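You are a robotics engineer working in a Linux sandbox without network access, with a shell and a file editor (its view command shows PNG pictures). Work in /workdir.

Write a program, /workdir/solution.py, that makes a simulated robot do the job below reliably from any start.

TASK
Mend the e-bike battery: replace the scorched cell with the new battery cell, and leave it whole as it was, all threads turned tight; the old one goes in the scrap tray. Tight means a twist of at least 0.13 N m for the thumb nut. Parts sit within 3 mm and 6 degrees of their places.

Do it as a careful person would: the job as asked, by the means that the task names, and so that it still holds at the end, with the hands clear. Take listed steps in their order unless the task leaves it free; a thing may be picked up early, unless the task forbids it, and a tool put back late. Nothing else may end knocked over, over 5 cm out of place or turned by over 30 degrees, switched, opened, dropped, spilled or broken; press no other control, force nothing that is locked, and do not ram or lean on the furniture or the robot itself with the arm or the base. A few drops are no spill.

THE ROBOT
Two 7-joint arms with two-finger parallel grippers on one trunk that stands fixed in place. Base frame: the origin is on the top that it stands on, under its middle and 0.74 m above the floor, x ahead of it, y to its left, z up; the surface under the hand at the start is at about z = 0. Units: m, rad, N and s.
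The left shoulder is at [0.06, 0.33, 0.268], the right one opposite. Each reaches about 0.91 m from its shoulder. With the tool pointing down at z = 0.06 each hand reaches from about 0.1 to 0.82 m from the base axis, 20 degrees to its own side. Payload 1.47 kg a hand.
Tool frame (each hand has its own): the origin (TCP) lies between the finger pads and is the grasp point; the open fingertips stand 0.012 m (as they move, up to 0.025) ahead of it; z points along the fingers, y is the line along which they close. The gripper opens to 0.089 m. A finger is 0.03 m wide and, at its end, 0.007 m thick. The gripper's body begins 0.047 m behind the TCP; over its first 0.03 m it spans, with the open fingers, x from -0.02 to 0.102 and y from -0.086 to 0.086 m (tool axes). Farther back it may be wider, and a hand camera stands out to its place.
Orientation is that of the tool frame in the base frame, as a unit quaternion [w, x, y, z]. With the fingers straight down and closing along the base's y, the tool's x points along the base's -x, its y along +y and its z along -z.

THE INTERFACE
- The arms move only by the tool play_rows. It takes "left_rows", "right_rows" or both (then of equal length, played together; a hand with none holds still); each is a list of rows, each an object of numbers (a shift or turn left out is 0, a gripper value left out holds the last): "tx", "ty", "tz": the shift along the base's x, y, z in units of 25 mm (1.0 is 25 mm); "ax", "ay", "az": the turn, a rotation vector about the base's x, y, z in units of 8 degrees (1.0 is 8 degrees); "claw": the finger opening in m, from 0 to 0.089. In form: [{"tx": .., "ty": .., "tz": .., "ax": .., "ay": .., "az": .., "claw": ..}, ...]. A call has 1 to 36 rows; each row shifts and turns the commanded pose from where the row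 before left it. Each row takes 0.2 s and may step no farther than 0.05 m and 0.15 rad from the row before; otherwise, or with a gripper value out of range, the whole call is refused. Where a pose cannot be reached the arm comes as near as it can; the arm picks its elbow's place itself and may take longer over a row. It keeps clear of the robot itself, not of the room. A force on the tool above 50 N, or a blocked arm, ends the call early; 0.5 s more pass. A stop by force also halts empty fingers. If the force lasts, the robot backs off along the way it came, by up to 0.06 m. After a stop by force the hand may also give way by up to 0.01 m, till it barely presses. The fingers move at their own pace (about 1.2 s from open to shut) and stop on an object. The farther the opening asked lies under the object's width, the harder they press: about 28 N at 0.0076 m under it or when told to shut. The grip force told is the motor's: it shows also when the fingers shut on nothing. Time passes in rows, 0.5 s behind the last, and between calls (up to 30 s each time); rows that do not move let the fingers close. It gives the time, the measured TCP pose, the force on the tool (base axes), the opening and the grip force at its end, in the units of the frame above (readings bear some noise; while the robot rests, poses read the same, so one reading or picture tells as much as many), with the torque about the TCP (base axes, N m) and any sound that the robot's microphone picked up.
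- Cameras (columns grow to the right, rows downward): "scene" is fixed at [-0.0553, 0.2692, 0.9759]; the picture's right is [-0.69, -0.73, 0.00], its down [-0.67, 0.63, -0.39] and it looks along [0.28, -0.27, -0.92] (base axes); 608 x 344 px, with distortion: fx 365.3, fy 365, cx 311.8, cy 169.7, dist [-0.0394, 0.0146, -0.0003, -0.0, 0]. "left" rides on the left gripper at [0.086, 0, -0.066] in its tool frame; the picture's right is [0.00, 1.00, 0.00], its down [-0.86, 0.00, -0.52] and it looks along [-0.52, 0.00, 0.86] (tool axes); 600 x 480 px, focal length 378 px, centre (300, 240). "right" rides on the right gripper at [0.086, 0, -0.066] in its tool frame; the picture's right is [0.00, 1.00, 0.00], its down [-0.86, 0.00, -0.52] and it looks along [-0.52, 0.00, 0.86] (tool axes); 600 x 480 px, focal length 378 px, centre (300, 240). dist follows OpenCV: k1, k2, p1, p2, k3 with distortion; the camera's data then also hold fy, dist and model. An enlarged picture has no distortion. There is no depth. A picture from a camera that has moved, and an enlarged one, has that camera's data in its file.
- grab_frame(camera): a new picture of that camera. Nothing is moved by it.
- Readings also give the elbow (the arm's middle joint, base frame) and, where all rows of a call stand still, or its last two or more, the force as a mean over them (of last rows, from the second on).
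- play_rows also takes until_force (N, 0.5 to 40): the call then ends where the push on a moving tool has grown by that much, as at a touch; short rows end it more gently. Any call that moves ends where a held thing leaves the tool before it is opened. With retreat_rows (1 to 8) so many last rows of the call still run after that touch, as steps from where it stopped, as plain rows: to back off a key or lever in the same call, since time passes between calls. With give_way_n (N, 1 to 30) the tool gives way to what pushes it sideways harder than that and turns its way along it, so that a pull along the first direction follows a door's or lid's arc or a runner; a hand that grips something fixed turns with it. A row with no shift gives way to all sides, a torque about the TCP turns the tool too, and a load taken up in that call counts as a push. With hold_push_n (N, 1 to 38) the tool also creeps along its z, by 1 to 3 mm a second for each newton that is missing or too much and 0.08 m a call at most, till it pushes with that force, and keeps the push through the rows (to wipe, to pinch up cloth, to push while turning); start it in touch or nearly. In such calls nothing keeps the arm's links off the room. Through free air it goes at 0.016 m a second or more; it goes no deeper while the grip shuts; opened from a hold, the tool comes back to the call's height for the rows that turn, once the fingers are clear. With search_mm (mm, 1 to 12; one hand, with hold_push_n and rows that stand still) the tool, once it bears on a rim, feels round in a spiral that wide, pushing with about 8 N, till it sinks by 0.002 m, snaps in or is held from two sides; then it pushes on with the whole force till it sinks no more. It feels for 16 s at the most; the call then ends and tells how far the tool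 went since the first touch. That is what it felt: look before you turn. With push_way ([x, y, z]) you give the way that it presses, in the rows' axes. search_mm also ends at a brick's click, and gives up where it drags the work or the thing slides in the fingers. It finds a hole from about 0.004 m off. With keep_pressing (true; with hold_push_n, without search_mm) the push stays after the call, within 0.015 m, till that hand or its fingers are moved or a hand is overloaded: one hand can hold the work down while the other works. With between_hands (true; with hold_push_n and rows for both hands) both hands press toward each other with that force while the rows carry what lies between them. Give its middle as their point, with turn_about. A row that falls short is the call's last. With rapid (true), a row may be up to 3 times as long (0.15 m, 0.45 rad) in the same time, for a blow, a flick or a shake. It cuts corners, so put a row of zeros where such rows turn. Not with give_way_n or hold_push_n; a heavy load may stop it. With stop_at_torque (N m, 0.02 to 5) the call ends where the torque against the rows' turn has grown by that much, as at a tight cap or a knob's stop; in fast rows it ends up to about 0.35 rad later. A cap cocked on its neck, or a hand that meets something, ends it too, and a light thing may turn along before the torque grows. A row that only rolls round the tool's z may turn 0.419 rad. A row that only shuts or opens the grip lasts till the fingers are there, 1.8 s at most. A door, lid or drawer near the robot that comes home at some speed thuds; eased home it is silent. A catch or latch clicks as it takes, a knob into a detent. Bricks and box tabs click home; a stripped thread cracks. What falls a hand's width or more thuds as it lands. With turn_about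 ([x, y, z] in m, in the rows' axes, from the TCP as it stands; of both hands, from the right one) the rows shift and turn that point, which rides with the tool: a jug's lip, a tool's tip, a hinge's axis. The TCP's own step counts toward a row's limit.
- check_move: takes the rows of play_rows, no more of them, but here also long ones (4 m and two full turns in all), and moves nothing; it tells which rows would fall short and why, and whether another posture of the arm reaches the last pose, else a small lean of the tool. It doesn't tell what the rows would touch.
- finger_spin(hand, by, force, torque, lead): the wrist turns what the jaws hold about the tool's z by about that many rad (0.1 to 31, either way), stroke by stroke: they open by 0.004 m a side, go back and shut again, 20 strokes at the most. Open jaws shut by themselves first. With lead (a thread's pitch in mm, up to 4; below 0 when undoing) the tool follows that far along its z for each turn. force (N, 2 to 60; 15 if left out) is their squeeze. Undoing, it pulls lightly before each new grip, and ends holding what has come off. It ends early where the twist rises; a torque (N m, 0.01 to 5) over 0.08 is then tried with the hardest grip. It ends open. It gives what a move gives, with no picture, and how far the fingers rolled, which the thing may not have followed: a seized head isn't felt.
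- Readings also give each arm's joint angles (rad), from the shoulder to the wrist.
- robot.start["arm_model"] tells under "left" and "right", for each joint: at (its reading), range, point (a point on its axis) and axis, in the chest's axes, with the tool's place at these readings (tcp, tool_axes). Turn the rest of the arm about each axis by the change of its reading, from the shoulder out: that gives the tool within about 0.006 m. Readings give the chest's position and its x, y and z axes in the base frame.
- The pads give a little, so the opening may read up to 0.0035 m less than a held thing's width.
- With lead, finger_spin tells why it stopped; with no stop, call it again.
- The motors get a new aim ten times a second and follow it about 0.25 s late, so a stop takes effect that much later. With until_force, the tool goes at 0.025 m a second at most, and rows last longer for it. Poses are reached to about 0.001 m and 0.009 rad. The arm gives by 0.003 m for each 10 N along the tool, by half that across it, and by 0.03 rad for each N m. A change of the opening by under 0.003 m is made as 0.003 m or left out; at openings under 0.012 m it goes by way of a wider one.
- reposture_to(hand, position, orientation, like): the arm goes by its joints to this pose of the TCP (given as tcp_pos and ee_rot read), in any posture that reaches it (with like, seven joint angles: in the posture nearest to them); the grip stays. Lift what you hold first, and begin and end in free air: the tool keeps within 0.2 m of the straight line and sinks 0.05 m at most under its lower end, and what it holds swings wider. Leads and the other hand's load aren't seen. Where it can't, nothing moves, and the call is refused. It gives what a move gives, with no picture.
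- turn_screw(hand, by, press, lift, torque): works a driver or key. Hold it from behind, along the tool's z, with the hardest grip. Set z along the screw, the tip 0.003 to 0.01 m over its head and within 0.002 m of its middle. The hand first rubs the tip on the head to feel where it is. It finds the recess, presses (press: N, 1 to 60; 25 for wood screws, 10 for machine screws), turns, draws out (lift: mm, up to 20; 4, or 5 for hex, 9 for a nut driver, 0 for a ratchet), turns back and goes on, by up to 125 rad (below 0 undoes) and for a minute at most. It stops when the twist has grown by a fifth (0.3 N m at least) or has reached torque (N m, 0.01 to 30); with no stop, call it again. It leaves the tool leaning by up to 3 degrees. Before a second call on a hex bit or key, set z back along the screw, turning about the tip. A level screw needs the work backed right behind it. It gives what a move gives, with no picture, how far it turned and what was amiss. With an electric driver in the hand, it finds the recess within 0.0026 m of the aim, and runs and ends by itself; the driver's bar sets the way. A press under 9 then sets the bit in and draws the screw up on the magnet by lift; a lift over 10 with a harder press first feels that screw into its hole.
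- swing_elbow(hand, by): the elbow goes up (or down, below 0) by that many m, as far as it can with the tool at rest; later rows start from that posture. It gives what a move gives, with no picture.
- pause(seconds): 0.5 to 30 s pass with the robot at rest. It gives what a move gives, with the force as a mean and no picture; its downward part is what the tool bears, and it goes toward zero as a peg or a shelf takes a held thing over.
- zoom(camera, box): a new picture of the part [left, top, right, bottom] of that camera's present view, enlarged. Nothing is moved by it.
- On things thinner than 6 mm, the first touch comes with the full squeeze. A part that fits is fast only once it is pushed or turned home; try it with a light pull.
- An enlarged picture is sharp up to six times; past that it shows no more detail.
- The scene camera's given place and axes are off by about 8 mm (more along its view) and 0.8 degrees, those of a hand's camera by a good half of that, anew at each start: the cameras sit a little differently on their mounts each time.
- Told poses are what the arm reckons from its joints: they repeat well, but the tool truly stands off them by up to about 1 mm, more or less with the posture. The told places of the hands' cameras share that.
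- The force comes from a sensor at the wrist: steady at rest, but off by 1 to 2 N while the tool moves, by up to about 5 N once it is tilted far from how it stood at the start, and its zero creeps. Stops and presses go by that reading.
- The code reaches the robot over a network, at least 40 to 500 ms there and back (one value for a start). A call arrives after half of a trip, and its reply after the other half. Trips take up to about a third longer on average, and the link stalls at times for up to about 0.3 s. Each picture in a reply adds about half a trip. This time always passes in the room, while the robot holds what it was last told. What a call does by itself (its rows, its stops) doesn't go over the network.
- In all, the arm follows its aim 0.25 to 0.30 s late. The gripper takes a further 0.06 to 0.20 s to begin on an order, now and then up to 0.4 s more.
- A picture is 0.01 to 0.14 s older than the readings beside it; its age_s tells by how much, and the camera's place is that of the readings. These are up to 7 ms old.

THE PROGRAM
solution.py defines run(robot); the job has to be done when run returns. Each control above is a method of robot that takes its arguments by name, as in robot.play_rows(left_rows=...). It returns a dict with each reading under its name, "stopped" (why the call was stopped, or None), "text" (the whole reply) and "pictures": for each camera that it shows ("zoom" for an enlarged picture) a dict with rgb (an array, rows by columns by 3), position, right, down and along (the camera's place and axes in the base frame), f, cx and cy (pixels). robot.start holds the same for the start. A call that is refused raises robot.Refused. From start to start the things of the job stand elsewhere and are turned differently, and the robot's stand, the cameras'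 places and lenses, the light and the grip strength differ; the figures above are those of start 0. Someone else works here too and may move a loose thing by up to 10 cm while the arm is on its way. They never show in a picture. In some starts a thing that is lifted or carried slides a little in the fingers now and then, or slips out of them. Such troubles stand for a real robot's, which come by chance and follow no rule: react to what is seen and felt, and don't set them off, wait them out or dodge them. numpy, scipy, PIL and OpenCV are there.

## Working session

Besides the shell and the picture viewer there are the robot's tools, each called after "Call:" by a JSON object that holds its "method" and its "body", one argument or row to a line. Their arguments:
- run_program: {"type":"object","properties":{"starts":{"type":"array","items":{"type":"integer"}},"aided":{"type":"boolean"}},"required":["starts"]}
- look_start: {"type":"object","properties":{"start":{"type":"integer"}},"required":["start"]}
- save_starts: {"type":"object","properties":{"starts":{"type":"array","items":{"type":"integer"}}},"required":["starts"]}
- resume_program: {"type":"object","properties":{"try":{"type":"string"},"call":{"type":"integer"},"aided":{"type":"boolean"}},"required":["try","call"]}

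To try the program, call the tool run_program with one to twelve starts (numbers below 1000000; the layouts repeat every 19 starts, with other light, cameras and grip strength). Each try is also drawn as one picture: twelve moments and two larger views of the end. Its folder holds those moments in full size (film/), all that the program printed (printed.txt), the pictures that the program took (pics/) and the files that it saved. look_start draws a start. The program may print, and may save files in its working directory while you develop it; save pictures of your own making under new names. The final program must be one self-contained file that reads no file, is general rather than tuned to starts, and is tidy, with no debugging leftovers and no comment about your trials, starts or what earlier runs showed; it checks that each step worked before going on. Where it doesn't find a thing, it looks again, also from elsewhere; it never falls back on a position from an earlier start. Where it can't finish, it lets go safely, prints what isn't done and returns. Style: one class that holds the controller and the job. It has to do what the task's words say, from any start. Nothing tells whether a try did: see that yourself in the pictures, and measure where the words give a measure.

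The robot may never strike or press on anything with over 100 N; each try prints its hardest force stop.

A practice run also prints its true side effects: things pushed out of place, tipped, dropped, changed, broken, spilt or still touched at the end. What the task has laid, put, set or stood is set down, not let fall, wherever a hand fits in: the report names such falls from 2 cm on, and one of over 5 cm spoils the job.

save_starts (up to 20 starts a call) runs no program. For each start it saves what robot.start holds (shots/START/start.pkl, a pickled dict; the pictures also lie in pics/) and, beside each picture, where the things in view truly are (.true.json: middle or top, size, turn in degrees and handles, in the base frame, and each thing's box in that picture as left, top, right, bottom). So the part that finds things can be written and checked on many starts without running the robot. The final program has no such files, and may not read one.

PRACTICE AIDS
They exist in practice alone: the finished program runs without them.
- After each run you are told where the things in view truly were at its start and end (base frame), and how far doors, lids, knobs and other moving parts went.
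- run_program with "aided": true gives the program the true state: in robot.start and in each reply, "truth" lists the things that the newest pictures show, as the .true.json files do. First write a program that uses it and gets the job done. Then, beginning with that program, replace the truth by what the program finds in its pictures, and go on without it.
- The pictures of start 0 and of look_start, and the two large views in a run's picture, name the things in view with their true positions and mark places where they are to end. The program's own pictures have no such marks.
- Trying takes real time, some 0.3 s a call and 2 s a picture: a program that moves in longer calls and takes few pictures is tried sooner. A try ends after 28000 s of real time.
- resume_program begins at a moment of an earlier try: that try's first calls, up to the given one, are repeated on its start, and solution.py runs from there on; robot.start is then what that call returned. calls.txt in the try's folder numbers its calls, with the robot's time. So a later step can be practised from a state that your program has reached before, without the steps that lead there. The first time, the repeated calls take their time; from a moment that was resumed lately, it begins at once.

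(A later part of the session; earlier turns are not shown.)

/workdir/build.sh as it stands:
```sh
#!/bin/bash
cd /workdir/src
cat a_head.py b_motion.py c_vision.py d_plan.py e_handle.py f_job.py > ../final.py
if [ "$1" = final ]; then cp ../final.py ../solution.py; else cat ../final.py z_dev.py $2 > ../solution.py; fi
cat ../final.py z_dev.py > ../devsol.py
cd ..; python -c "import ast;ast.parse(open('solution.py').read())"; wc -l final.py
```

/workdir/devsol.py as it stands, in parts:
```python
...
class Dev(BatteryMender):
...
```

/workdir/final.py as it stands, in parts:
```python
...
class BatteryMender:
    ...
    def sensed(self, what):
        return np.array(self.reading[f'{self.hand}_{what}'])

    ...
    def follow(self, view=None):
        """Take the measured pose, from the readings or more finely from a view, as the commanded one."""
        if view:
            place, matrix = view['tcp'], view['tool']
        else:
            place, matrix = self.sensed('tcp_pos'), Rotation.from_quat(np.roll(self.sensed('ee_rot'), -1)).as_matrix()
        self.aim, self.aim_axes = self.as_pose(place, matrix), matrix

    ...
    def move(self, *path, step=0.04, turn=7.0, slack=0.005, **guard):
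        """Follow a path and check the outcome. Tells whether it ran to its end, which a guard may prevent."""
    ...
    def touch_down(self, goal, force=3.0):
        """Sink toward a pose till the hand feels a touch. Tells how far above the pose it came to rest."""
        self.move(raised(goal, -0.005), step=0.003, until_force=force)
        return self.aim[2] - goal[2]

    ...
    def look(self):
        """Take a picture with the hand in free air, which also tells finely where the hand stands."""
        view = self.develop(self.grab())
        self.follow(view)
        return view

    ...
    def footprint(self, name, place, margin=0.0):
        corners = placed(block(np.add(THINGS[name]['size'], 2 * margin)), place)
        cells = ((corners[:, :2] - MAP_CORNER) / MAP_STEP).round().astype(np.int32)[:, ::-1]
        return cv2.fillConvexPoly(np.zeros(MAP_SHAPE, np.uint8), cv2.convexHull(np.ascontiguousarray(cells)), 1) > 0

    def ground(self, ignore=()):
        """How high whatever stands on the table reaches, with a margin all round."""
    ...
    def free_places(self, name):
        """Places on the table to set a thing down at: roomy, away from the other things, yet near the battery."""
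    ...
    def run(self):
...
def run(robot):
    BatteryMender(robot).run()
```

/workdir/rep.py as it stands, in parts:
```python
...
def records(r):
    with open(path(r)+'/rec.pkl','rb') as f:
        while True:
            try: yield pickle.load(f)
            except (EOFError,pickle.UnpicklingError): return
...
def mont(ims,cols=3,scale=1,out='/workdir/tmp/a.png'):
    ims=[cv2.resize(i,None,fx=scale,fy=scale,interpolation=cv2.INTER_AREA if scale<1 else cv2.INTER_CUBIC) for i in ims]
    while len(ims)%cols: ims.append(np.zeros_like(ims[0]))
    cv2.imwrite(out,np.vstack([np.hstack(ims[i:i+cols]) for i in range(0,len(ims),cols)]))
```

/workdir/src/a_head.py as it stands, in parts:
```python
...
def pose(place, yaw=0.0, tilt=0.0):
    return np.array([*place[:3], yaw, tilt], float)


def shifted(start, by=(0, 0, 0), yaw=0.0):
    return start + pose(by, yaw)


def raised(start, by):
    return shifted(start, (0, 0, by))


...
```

View /workdir/runs/021_start2/film.png

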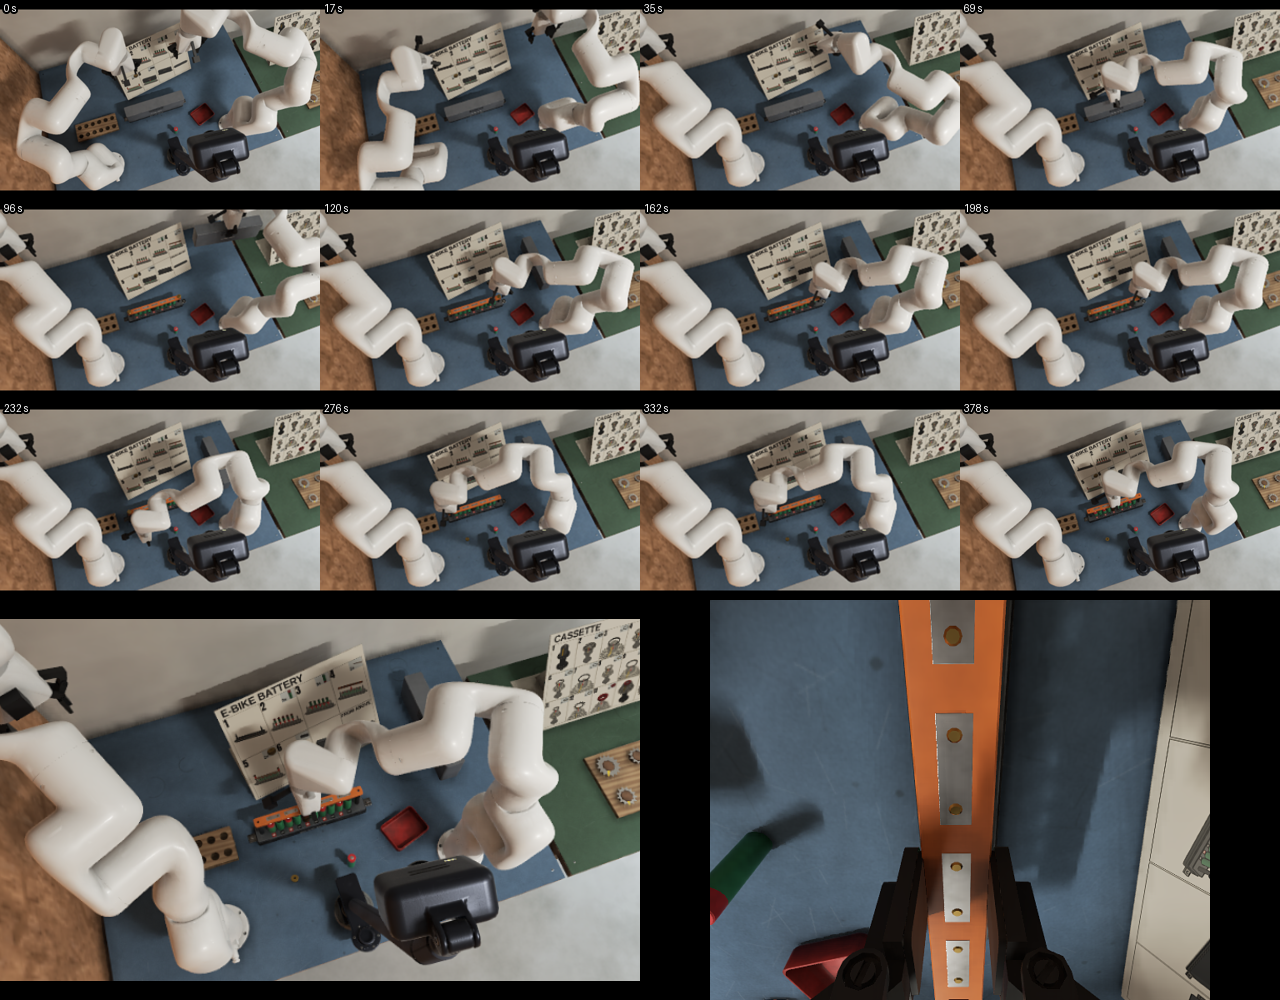

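```bash
cd /workdir && awk '$1>=33 && $1<=50' runs/021_start2/log.txt | sed 's/  */ /g' | cut -c1-300 | grep -v "< fit"; cat >> rep.py <<'EOF'
class Stop(BaseException): pass
class Replay:
    """answers calls from a recording; check_move is answered by a stub when the order differs"""
    Refused=ValueError
    def __init__(s,r,upto=10**9):
        s.it=records(r); s.start=next(s.it); s.n=0; s.upto=upto; s.pending=None
    def __getattr__(s,name):
        def f(**a):
            while True:
                rec=s.pending or next(s.it,None); s.pending=None
                if rec is None or s.n>=s.upto: raise Stop()
                if name=='check_move' and rec[0]!=name: s.pending=rec; return {'text':'every row is in reach'}
                s.n+=1
                if rec[0]=='check_move' and name!='check_move': continue
                if rec[0]!=name: print('diverged at',s.n,rec[0],name); raise Stop()
                if isinstance(rec[2],str): raise ValueError(rec[2])
                return rec[2]
        return f
def replay(r,upto=10**9):
    m=Dev(Replay(r,upto),'/workdir/tmp/log.txt')
    try: m.run()
    except Stop: pass
    return m
def hmap(m,marks=(),sc=3):
    im=cv2.applyColorMap((np.clip(m.ground()/0.3,0,1)**.5*255).astype(np.uint8),cv2.COLORMAP_JET)
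    for name,p in marks: im[m.footprint(name,p)]=255
    return cv2.resize(im[::-1,::-1],None,fx=sc,fy=sc,interpolation=cv2.INTER_NEAREST)
EOF
python -c "
from rep import *
m=replay('021_start2',145)
P=m.free_places('bar'); print(len(P), m.aim, m.held)
mont([hmap(m,[('bar',p) for p in P[:3]])],1)
"
```

```text
 33 44.4 < spot cover <14 views> [ 0.3 0.05 0. -90. 0. ] 0.8 0.2 = [ 0.2767 0.031 0.06 -89.5374 0. ] (9.7s)
 33 44.4 < spot tray <14 views> [ 0.3 0.05 0. -90. 0. ] 0.8 0.2 = [ 0.1692 -0.2064 0.013 -72.3867 0. ] (2.8s)
 33 44.4 < spot new cell <14 views> [ 0.3 0.05 0. -90. 0. ] 0.8 0.2 = [ 0.1205 -0.0361 0.035 -180. 0. ] (1.9s)
 33 44.4 > take_off cover
 33 44.4 > pick cover
 34 61.8 play 1 aim [ 0.27 -0.12 0.36 -135. 0. ] at [0.2704, -0.1202, 0.3601] w 0.0888 g 0.0 F [-0.2, 0.1, 0.2] J [0.5,-0.6,0.2,2.2,0.1,1.6,-0.1] 
 34 61.8 > approach ~ [cover, base, row, bar] 0.089
 36 65.8 play 15 aim [ 0.2776 -0.079 0.194 -89.5374 0. ] at [0.2779, -0.0797, 0.1935] w 0.0888 g 0.0 F [0.0, -0.2, -0.2] J [0.7,-0.4,0.1,2.6,0.1,1.0,-0.8] 
 36 65.8 < approach = [[ 0.2776 -0.079 0.194 -89.5374 0. ], [ 0.2767 0.031 0.194 -89.5374 0. ], [ 0.2767 0.031 0.084 -89.5374 0. ], [ 0.2767 0.031 0.106 -89.5374 0. ]] 
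 36 65.8 > find cover
 37 65.8 < spot cover [<view 37>] [ 0.2767 0.031 0.06 -89.5374 0. ] 0.14 = [ 0.2754 0.0308 0.06 -89.8524 0. ] (1.0s)
 37 65.8 > work_with right
 38 69.4 play 3 aim [ 0.2754 0.0308 0.194 -89.8524 0. ] at [0.2759, 0.0297, 0.1954] w 0.0888 g 0.1 F [0.0, -0.3, 0.5] J [0.8,-0.1,0.3,2.3,0.0,1.0,-0.6] 
 40 71.0 play 2 aim [ 0.2754 0.0308 0.12 -89.8524 0. ] at [0.2754, 0.0303, 0.1198] w 0.0888 g 0.1 F [0.0, -0.1, 0.3] J [0.8,0.0,0.3,2.4,0.0,0.8,-0.5] 
 41 74.2 play 8 {'until_force': 4} aim [ 0.2754 0.0308 0.084 -89.8524 0. ] at [0.2743, 0.0308, 0.0823] w 0.0888 g 0.0 F [-0.2, 0.0, 0.4] J [0.8,0.1,0.3,2.4,-0.0,0.7,-0.5] 
 42 76.5 play 1 aim [ 0.2754 0.0308 0.084 -89.8524 0. ] at [0.2752, 0.0317, 0.084] w 0.056 g 27.3 F [0.6, 2.4, 2.0] J [0.8,0.1,0.3,2.4,-0.0,0.7,-0.5] 
 44 78.0 play 1 aim [ 0.2755 0.0308 0.084 -89.8524 0. ] at [0.2752, 0.0316, 0.084] w 0.056 g 27.0 F [-0.1, 1.5, 1.9] J [0.8,0.1,0.3,2.4,-0.0,0.7,-0.5] 
 45 79.3 play 5 {'until_force': 15} aim [ 0.2755 0.0308 0.106 -89.8524 0. ] at [0.2752, 0.0316, 0.0839] w 0.056 g 27.7 F [0.8, 0.8, 2.7] J [0.8,0.1,0.3,2.4,-0.0,0.7,-0.5] !! stopped in row 3 (right hand): the force on the tool changed by as much as was asked; the commanded pose now lies on the row's
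 45 79.3 < pick RAISED the cover is stuck
 45 79.3 < take_off RAISED the cover is stuck
 45 79.3 > recover
 45 79.3 > put [[ 0.46 -0.39 0.046 180. 0. ], [ 0.37 -0.42 0.046 180. 0. ], [ 0.49 -0.36 0.046 180. 0. ], [ 0.4 -0.42 0.046 180. 0. ], [ 0.49 -0.39 0.046 180. 0. ], [ 0.43 -0.42 0.046 180. 0. ], ..]
 45 79.3 > approach ~ [] 0.089
 47 96.5 play 36 aim [ 0.43 -0.39 0.11 -180. 0. ] at [0.4291, -0.3898, 0.3594] w 0.056 g 27.8 F [-0.4, 0.2, -1.6] J [0.5,-0.4,-0.5,2.0,-0.2,1.5,-1.4] !! heard: pop
 48 101.8 play 23 aim [ 0.43 -0.39 0.11 -180. 0. ] at [0.4297, -0.3902, 0.11] w 0.056 g 27.2 F [0.4, -0.2, -1.4] J [0.3,-0.1,-0.4,2.6,-0.1,0.7,-0.1] 
 48 101.8 < approach = [[ 0.43 -0.39 0.11 -180. 0. ], [ 0.43 -0.39 0.07 -180. 0. ], [ 0.43 -0.39 0.15 -180. 0. ], [ 0.43 -0.39 0.07 -180. 0. ]] (8.8s)
 49 102.8 play 1 aim [ 0.43 -0.39 0.09 -180. 0. ] at [0.4289, -0.3901, 0.0901] w 0.056 g 26.9 F [0.1, 0.3, -1.3] J [0.3,-0.1,-0.4,2.6,-0.1,0.6,-0.1] 
 50 105.5 play 9 {'until_force': 3.0} aim [ 0.43 -0.39 0.065 -180. 0. ] at [0.4292, -0.3901, 0.0698] w 0.056 g 27.2 F [-0.2, 0.2, -0.2] J [0.3,-0.0,-0.4,2.6,-0.0,0.6,-0.2] !! stopped in row 9 (right hand): the force on the tool changed by as much as was asked; the commanded pose now lies on the row'
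 50 105.5 < touch_down [ 0.43 -0.39 0.07 -180. 0. ] = -0.0002 
 50 105.5 > let_go
18 [  0.2753   0.0319   0.1275 -89.5499   0.    ] {'name': 'bar', 'offset': array([-0.0001, -0.    ,  0.0223]), 'tilt': np.float64(-0.8442107093659373)}
```

View /workdir/tmp/a.png

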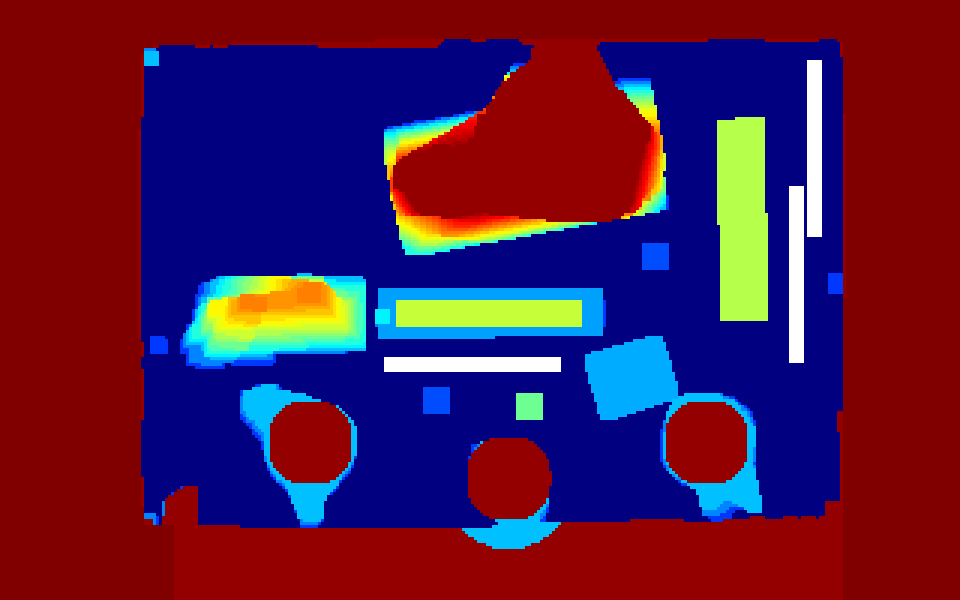

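```bash
cd /workdir && awk '$1>=335 && $1<=338' runs/021_start3/log.txt | sed 's/  */ /g' | cut -c1-200 | head; cat > tmp/x1.py <<'EOF'

def run(robot):
    m = Dev(robot); m.hand = 'right'; m.follow()
    seat = pose((0.2755, 0.1299, 0.084), -90.4)
    m.move(pose((*m.aim[:2], 0.19), m.aim[3]), None, raised(seat, 0.106), step=0.03)
    m.look(); m.move(raised(seat, 0.03), step=0.02)
    for dx, dy, da in ((0,0,0),(.0015,0,0),(.003,0,0),(-.003,0,0),(0,.002,0),(0,.004,0),(0,-.002,0),(0,-.004,0),(0,0,1),(0,0,-1),(0,0,0)):
        g = shifted(seat, (dx, dy, 0), da)
        m.look(); m.move(raised(g, 0.016))
        h = m.touch_down(g); out = [dx, dy, da, 'touch %.4f' % h, m.sensed('force'), m.sensed('moment')]
        h = m.touch_down(g, 8); out += ['8N %.4f' % h, m.sensed('force'), m.sensed('moment')]
        if h > 0.003:
            m.move(*[None] * 3, slack=1, hold_push_n=8, search_mm=5); out += ['search', m.sensed('tcp_pos') - seat[:3], m.reading['text'].split('\n')[-1][:200]]
            m.follow()
        m.move(pose((*m.aim[:2], seat[2] - 0.012), m.aim[3]), step=0.003, until_force=25); out += ['25N', m.sensed('tcp_pos') - seat[:3], m.sensed('force'), [l for l in m.reading['text'].split('\n') if 'heard' in l]]
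        m.move(raised(m.aim, 0.03), step=0.005, until_force=40, slack=1); out += [[l for l in m.reading['text'].split('\n') if 'heard' in l]]
        print(*out)
EOF
./build.sh dev ../tmp/x1.py
```

```text
 335 780.3 play 1 aim [ 0.5807 -0.1787 0.07 -89.9912 0. ] at [0.5802, -0.1789, 0.0703] w 0.0566 g 26.8 F [-0.2, 1.0, 0.1] J [0.3,0.4,0.0,1.9,0.0,0.8,-1.3] 
 337 782.5 play 5 {'until_force': 15} aim [ 0.5807 -0.1787 0.092 -89.9912 0. ] at [0.5803, -0.1791, 0.0922] w 0.0566 g 26.9 F [-0.2, 0.7, -2.4] J [0.3,0.4,0.0,1.9,0.0,0.8,-1.3] 
 338 783.4 play 1 aim [ 0.5807 -0.1787 0.092 -89.9912 0. ] at [0.5801, -0.1791, 0.0919] w 0.0566 g 27.2 F [-0.2, 0.7, -2.4] J [0.3,0.4,0.0,1.9,0.0,0.8,-1.3] 
 338 783.4 < pick = True (1.0s)
 338 783.4 > seat [[[ 0.2755 0.1299 0.184 -90.3995 0. ], [ 0.2755 0.1299 0.084 -90.3995 0. ]]] 0.003
 338 783.4 > approach [[[ 0.2755 0.1299 0.184 -90.3995 0. ], [ 0.2755 0.1299 0.084 -90.3995 0. ]]] [base, row, bar] 0.089
 338 783.4 < seat RAISED there is no way to the seat of the cover
 338 783.4 < put_on RAISED there is no way to the seat of the cover
 338 783.4 > recover
 338 783.4 > put [[ 0.58 -0.18 0.046 270. 0. ], [ 0.58 -0.18 0.046 120. 0. ], [ 0.55 -0.18 0.046 270. 0. ], [ 0.58 -0.21 0.046 240. 0. ], [ 0.58 -0.18 0.046 90. 0. ], [ 0.61 -0.18 0.046 270. 0. ], ..]
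1017 final.py
```

Call:
{"method": "resume_program", "body": {
  "try": "021_start3",
  "call": 338,
  "aided": true
}}

```text
start 3: the program crashed; ended at 869 s after 47 calls; force stops 0; side effects: pack cover is still touched; picture: runs/022_start3/film.png
truly, at the start (base frame, m): battery cell middle [0.136, 0.144, 0.035], turned -12.0 degrees; battery cover middle [0.275, 0.13, 0.06], turned -90.0 degrees; pack scrap top [0.337, -0.177, 0.004], turned -66.0 degrees; battery leaflet middle [0.462, 0.264, 0.133], turned -89.0 degrees; cell block middle [0.275, 0.46, 0.011], turned -90.0 degrees; scrap tray middle [0.337, -0.177, 0.013], turned -66.0 degrees
truly, at the end (base frame, m): battery cover middle [0.275, 0.13, 0.06], turned -90.0 degrees; scorched cell middle [0.337, -0.175, 0.039], turned -151.0 degrees; pack scrap top [0.337, -0.177, 0.004], turned -66.0 degrees; scrap tray middle [0.337, -0.177, 0.013], turned -66.0 degrees; battery leaflet middle [0.427, 0.421, 0.133], turned -96.0 degrees; cell block middle [0.275, 0.46, 0.011], turned -90.0 degrees
0 0 0 touch 0.0021 [ 0.2  1.6 -1.8] [ 0.    0.   -0.04] 8N 0.0018 [-0.2  0.4  0. ] [ 0.01 -0.07  0.01] 25N [-0.0003  0.0007  0.0003] [ 1.7  2.8 -3. ] ['heard: snap'] ['heard: pop']
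0.0015 0 0 touch 0.0026 [-0.9  1.1 -2. ] [-0.09  0.07 -0.01] 8N 0.0018 [-2.5  0.6 -0.4] [-0.23  0.14 -0.04] 25N [-0.0004  0.0006  0.0003] [-1.4  1.1 -1.4] ['heard: snap'] ['heard: pop']
0.003 0 0 touch 0.0126 [-0.1  0.7 -1.8] [-0.06  0.02  0.01] 8N 0.0124 [-0.1  0.7 -2.4] [-0.11 -0.01  0.  ] search [-0.0003  0.0005  0.0019] stopped in row 3 (right hand): it sank and bears again, or is held from two sides; the commanded pose is now the measured one 25N [-0.0004  0.0005  0.0004] [ 0.7  1.8 -4. ] ['heard: snap'] ['heard: pop']
-0.003 0 0 touch 0.0123 [ 0.1  0.9 -1.9] [-0.13  0.03  0.  ] 8N 0.0122 [ 0.   0.7 -1.5] [-0.1  0.   0. ] search [-0.0006  0.0005  0.0018] stopped in row 3 (right hand): it sank and bears again, or is held from two sides; the commanded pose is now the measured one 25N [-0.0003  0.0006  0.0006] [-0.4  0.  -2.8] ['heard: snap'] ['heard: pop']
0 0.002 0 touch 0.0024 [ 0.  -0.8 -1.3] [-0.14  0.03  0.02] 8N 0.0025 [-0.3 -1.1 -0.8] [-0.05  0.02 -0.01] 25N [-0.0005  0.0007  0.0004] [-1.  -1.9 -2.7] ['heard: snap'] ['heard: pop']
0 0.004 0 touch 0.0120 [ 0.3  1.3 -2.2] [-0.17  0.03  0.  ] 8N 0.0035 [ 0.  -2.1 -0.7] [0.03 0.01 0.01] search [-0.0002  0.0011  0.0002] stopped in row 3 (right hand): it sank and bears again, or is held from two sides; the commanded pose is now the measured one 25N [-0.0002  0.0012  0.0001] [ 1.7  0.8 -0.8] [] ['heard: pop']
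Traceback (most recent call last):
  File "solution.py", line 1121, in run
    m.move(pose((*m.aim[:2], seat[2] - 0.012), m.aim[3]), step=0.003, until_force=25); out += ['25N', m.sensed('tcp_pos') - seat[:3], m.sensed('force'), [l for l in m.reading['text'].split('\n') if 'heard' in l]]
    ~~~~~~^^^^^^^^^^^^^^^^^^^^^^^^^^^^^^^^^^^^^^^^^^^^^^^^^^^^^^^^^^^^^^^^^^^^^^^^^^^
  File "solution.py", line 211, in move
    raise RuntimeError(f'the {self.hand} arm fell short')
RuntimeError: the right arm fell short
```

```bash
cd /workdir && sed 's/  */ /g' runs/022_start3/log.txt | cut -c1-250 | (head -8; echo ...; tail -14)
```

```text
 1 788.2 play 20 aim [ 0.2755 0.1299 0.19 -90.4 0. ] at [0.2753, 0.131, 0.1912] w 0.0566 g 27.1 F [0.1, 0.5, -1.7] J [0.8,0.2,0.4,2.0,-0.1,1.0,-0.4] 
 2 788.2 TRUTH battery cell [0.275, 0.142, 0.043] -48.0 0
 2 788.2 TRUTH battery cover [0.275, 0.13, 0.167] -90.0 0
 2 788.2 TRUTH battery leaflet [0.427, 0.421, 0.133] -96.0 0
 2 788.2 TRUTH scrap tray [0.337, -0.177, 0.013] -66.0 0
 2 788.2 TRUTH cell block [0.275, 0.46, 0.011] -90.0 0
 3 790.3 play 4 aim [ 0.2755 0.1299 0.114 -90.4 0. ] at [0.276, 0.1294, 0.1138] w 0.0562 g 27.0 F [0.2, 0.6, -1.8] J [0.8,0.3,0.3,2.0,-0.1,0.8,-0.3] 
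 4 790.3 TRUTH battery cover [0.276, 0.129, 0.089] -90.0 0
...
.4,2.1,-0.2,0.8,-0.3] !! stopped in row 5 (right hand): the force on the tool changed by as much as w
 39 847.9 < touch_down [ 0.2755 0.1339 0.084 -90.4 0. ] 8 = 0.0035 
 40 857.7 play 3 {'hold_push_n': 8, 'search_mm': 5} aim [ 0.2755 0.1316 0.0875 -90.3244 -0.1625] at [0.2753, 0.131, 0.0842] w 0.0562 g 27.0 F [0.8, 3.3, -3.4] J [0.8,0.3,0.4,2.1,-0.2,0.7,-0.3] !! the right tool went since the first touch: [-0.0005, -
 41 859.7 play 5 {'until_force': 25} aim [ 0.2753 0.131 0.072 -90.3243 0. ] at [0.2753, 0.1311, 0.0841] w 0.0562 g 27.8 F [1.7, 0.8, -0.8] J [0.8,0.3,0.4,2.1,-0.2,0.8,-0.3] !! stopped in row 5 (right hand): the force on the tool changed by as much as
 42 861.6 play 6 {'until_force': 40} aim [ 0.2753 0.1311 0.1141 -90.1623 0.2432] at [0.2754, 0.1312, 0.114] w 0.0562 g 26.6 F [0.5, 0.7, -2.0] J [0.8,0.3,0.4,2.1,-0.1,0.8,-0.3] !! heard: pop
 43 861.6 TRUTH battery cover [0.275, 0.13, 0.09] -90.0 0
 44 863.2 play 1 aim [ 0.2755 0.1279 0.1 -90.4 0. ] at [0.2748, 0.1272, 0.0998] w 0.0562 g 27.5 F [0.0, 0.5, -2.3] J [0.8,0.3,0.4,2.1,-0.2,0.8,-0.3] 
 45 864.8 play 8 {'until_force': 3.0} aim [ 0.2755 0.1279 0.079 -90.4 0. ] at [0.2753, 0.1277, 0.0957] w 0.0562 g 26.7 F [0.3, 0.3, -1.0] J [0.8,0.3,0.4,2.1,-0.2,0.8,-0.3] !! stopped in row 4 (right hand): the force on the tool changed by as much as 
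 45 864.8 < touch_down [ 0.2755 0.1279 0.084 -90.4 0. ] = 0.0117 
 46 867.0 play 6 {'until_force': 8} aim [ 0.2755 0.1279 0.079 -90.4 0. ] at [0.2751, 0.1304, 0.0858] w 0.0562 g 27.1 F [0.8, 5.5, -0.8] J [0.8,0.3,0.4,2.1,-0.2,0.8,-0.3] !! stopped in row 6 (right hand): the force on the tool changed by as much as wa
 46 867.0 < touch_down [ 0.2755 0.1279 0.084 -90.4 0. ] 8 = 0.0018 
 47 868.7 play 5 {'until_force': 25} aim [ 0.2751 0.1304 0.072 -90.1621 0. ] at [0.2753, 0.1315, 0.0842] w 0.0562 g 27.7 F [-3.5, -2.1, 21.3] J [0.8,0.3,0.4,2.1,-0.2,0.8,-0.3] !! heard: snap
```

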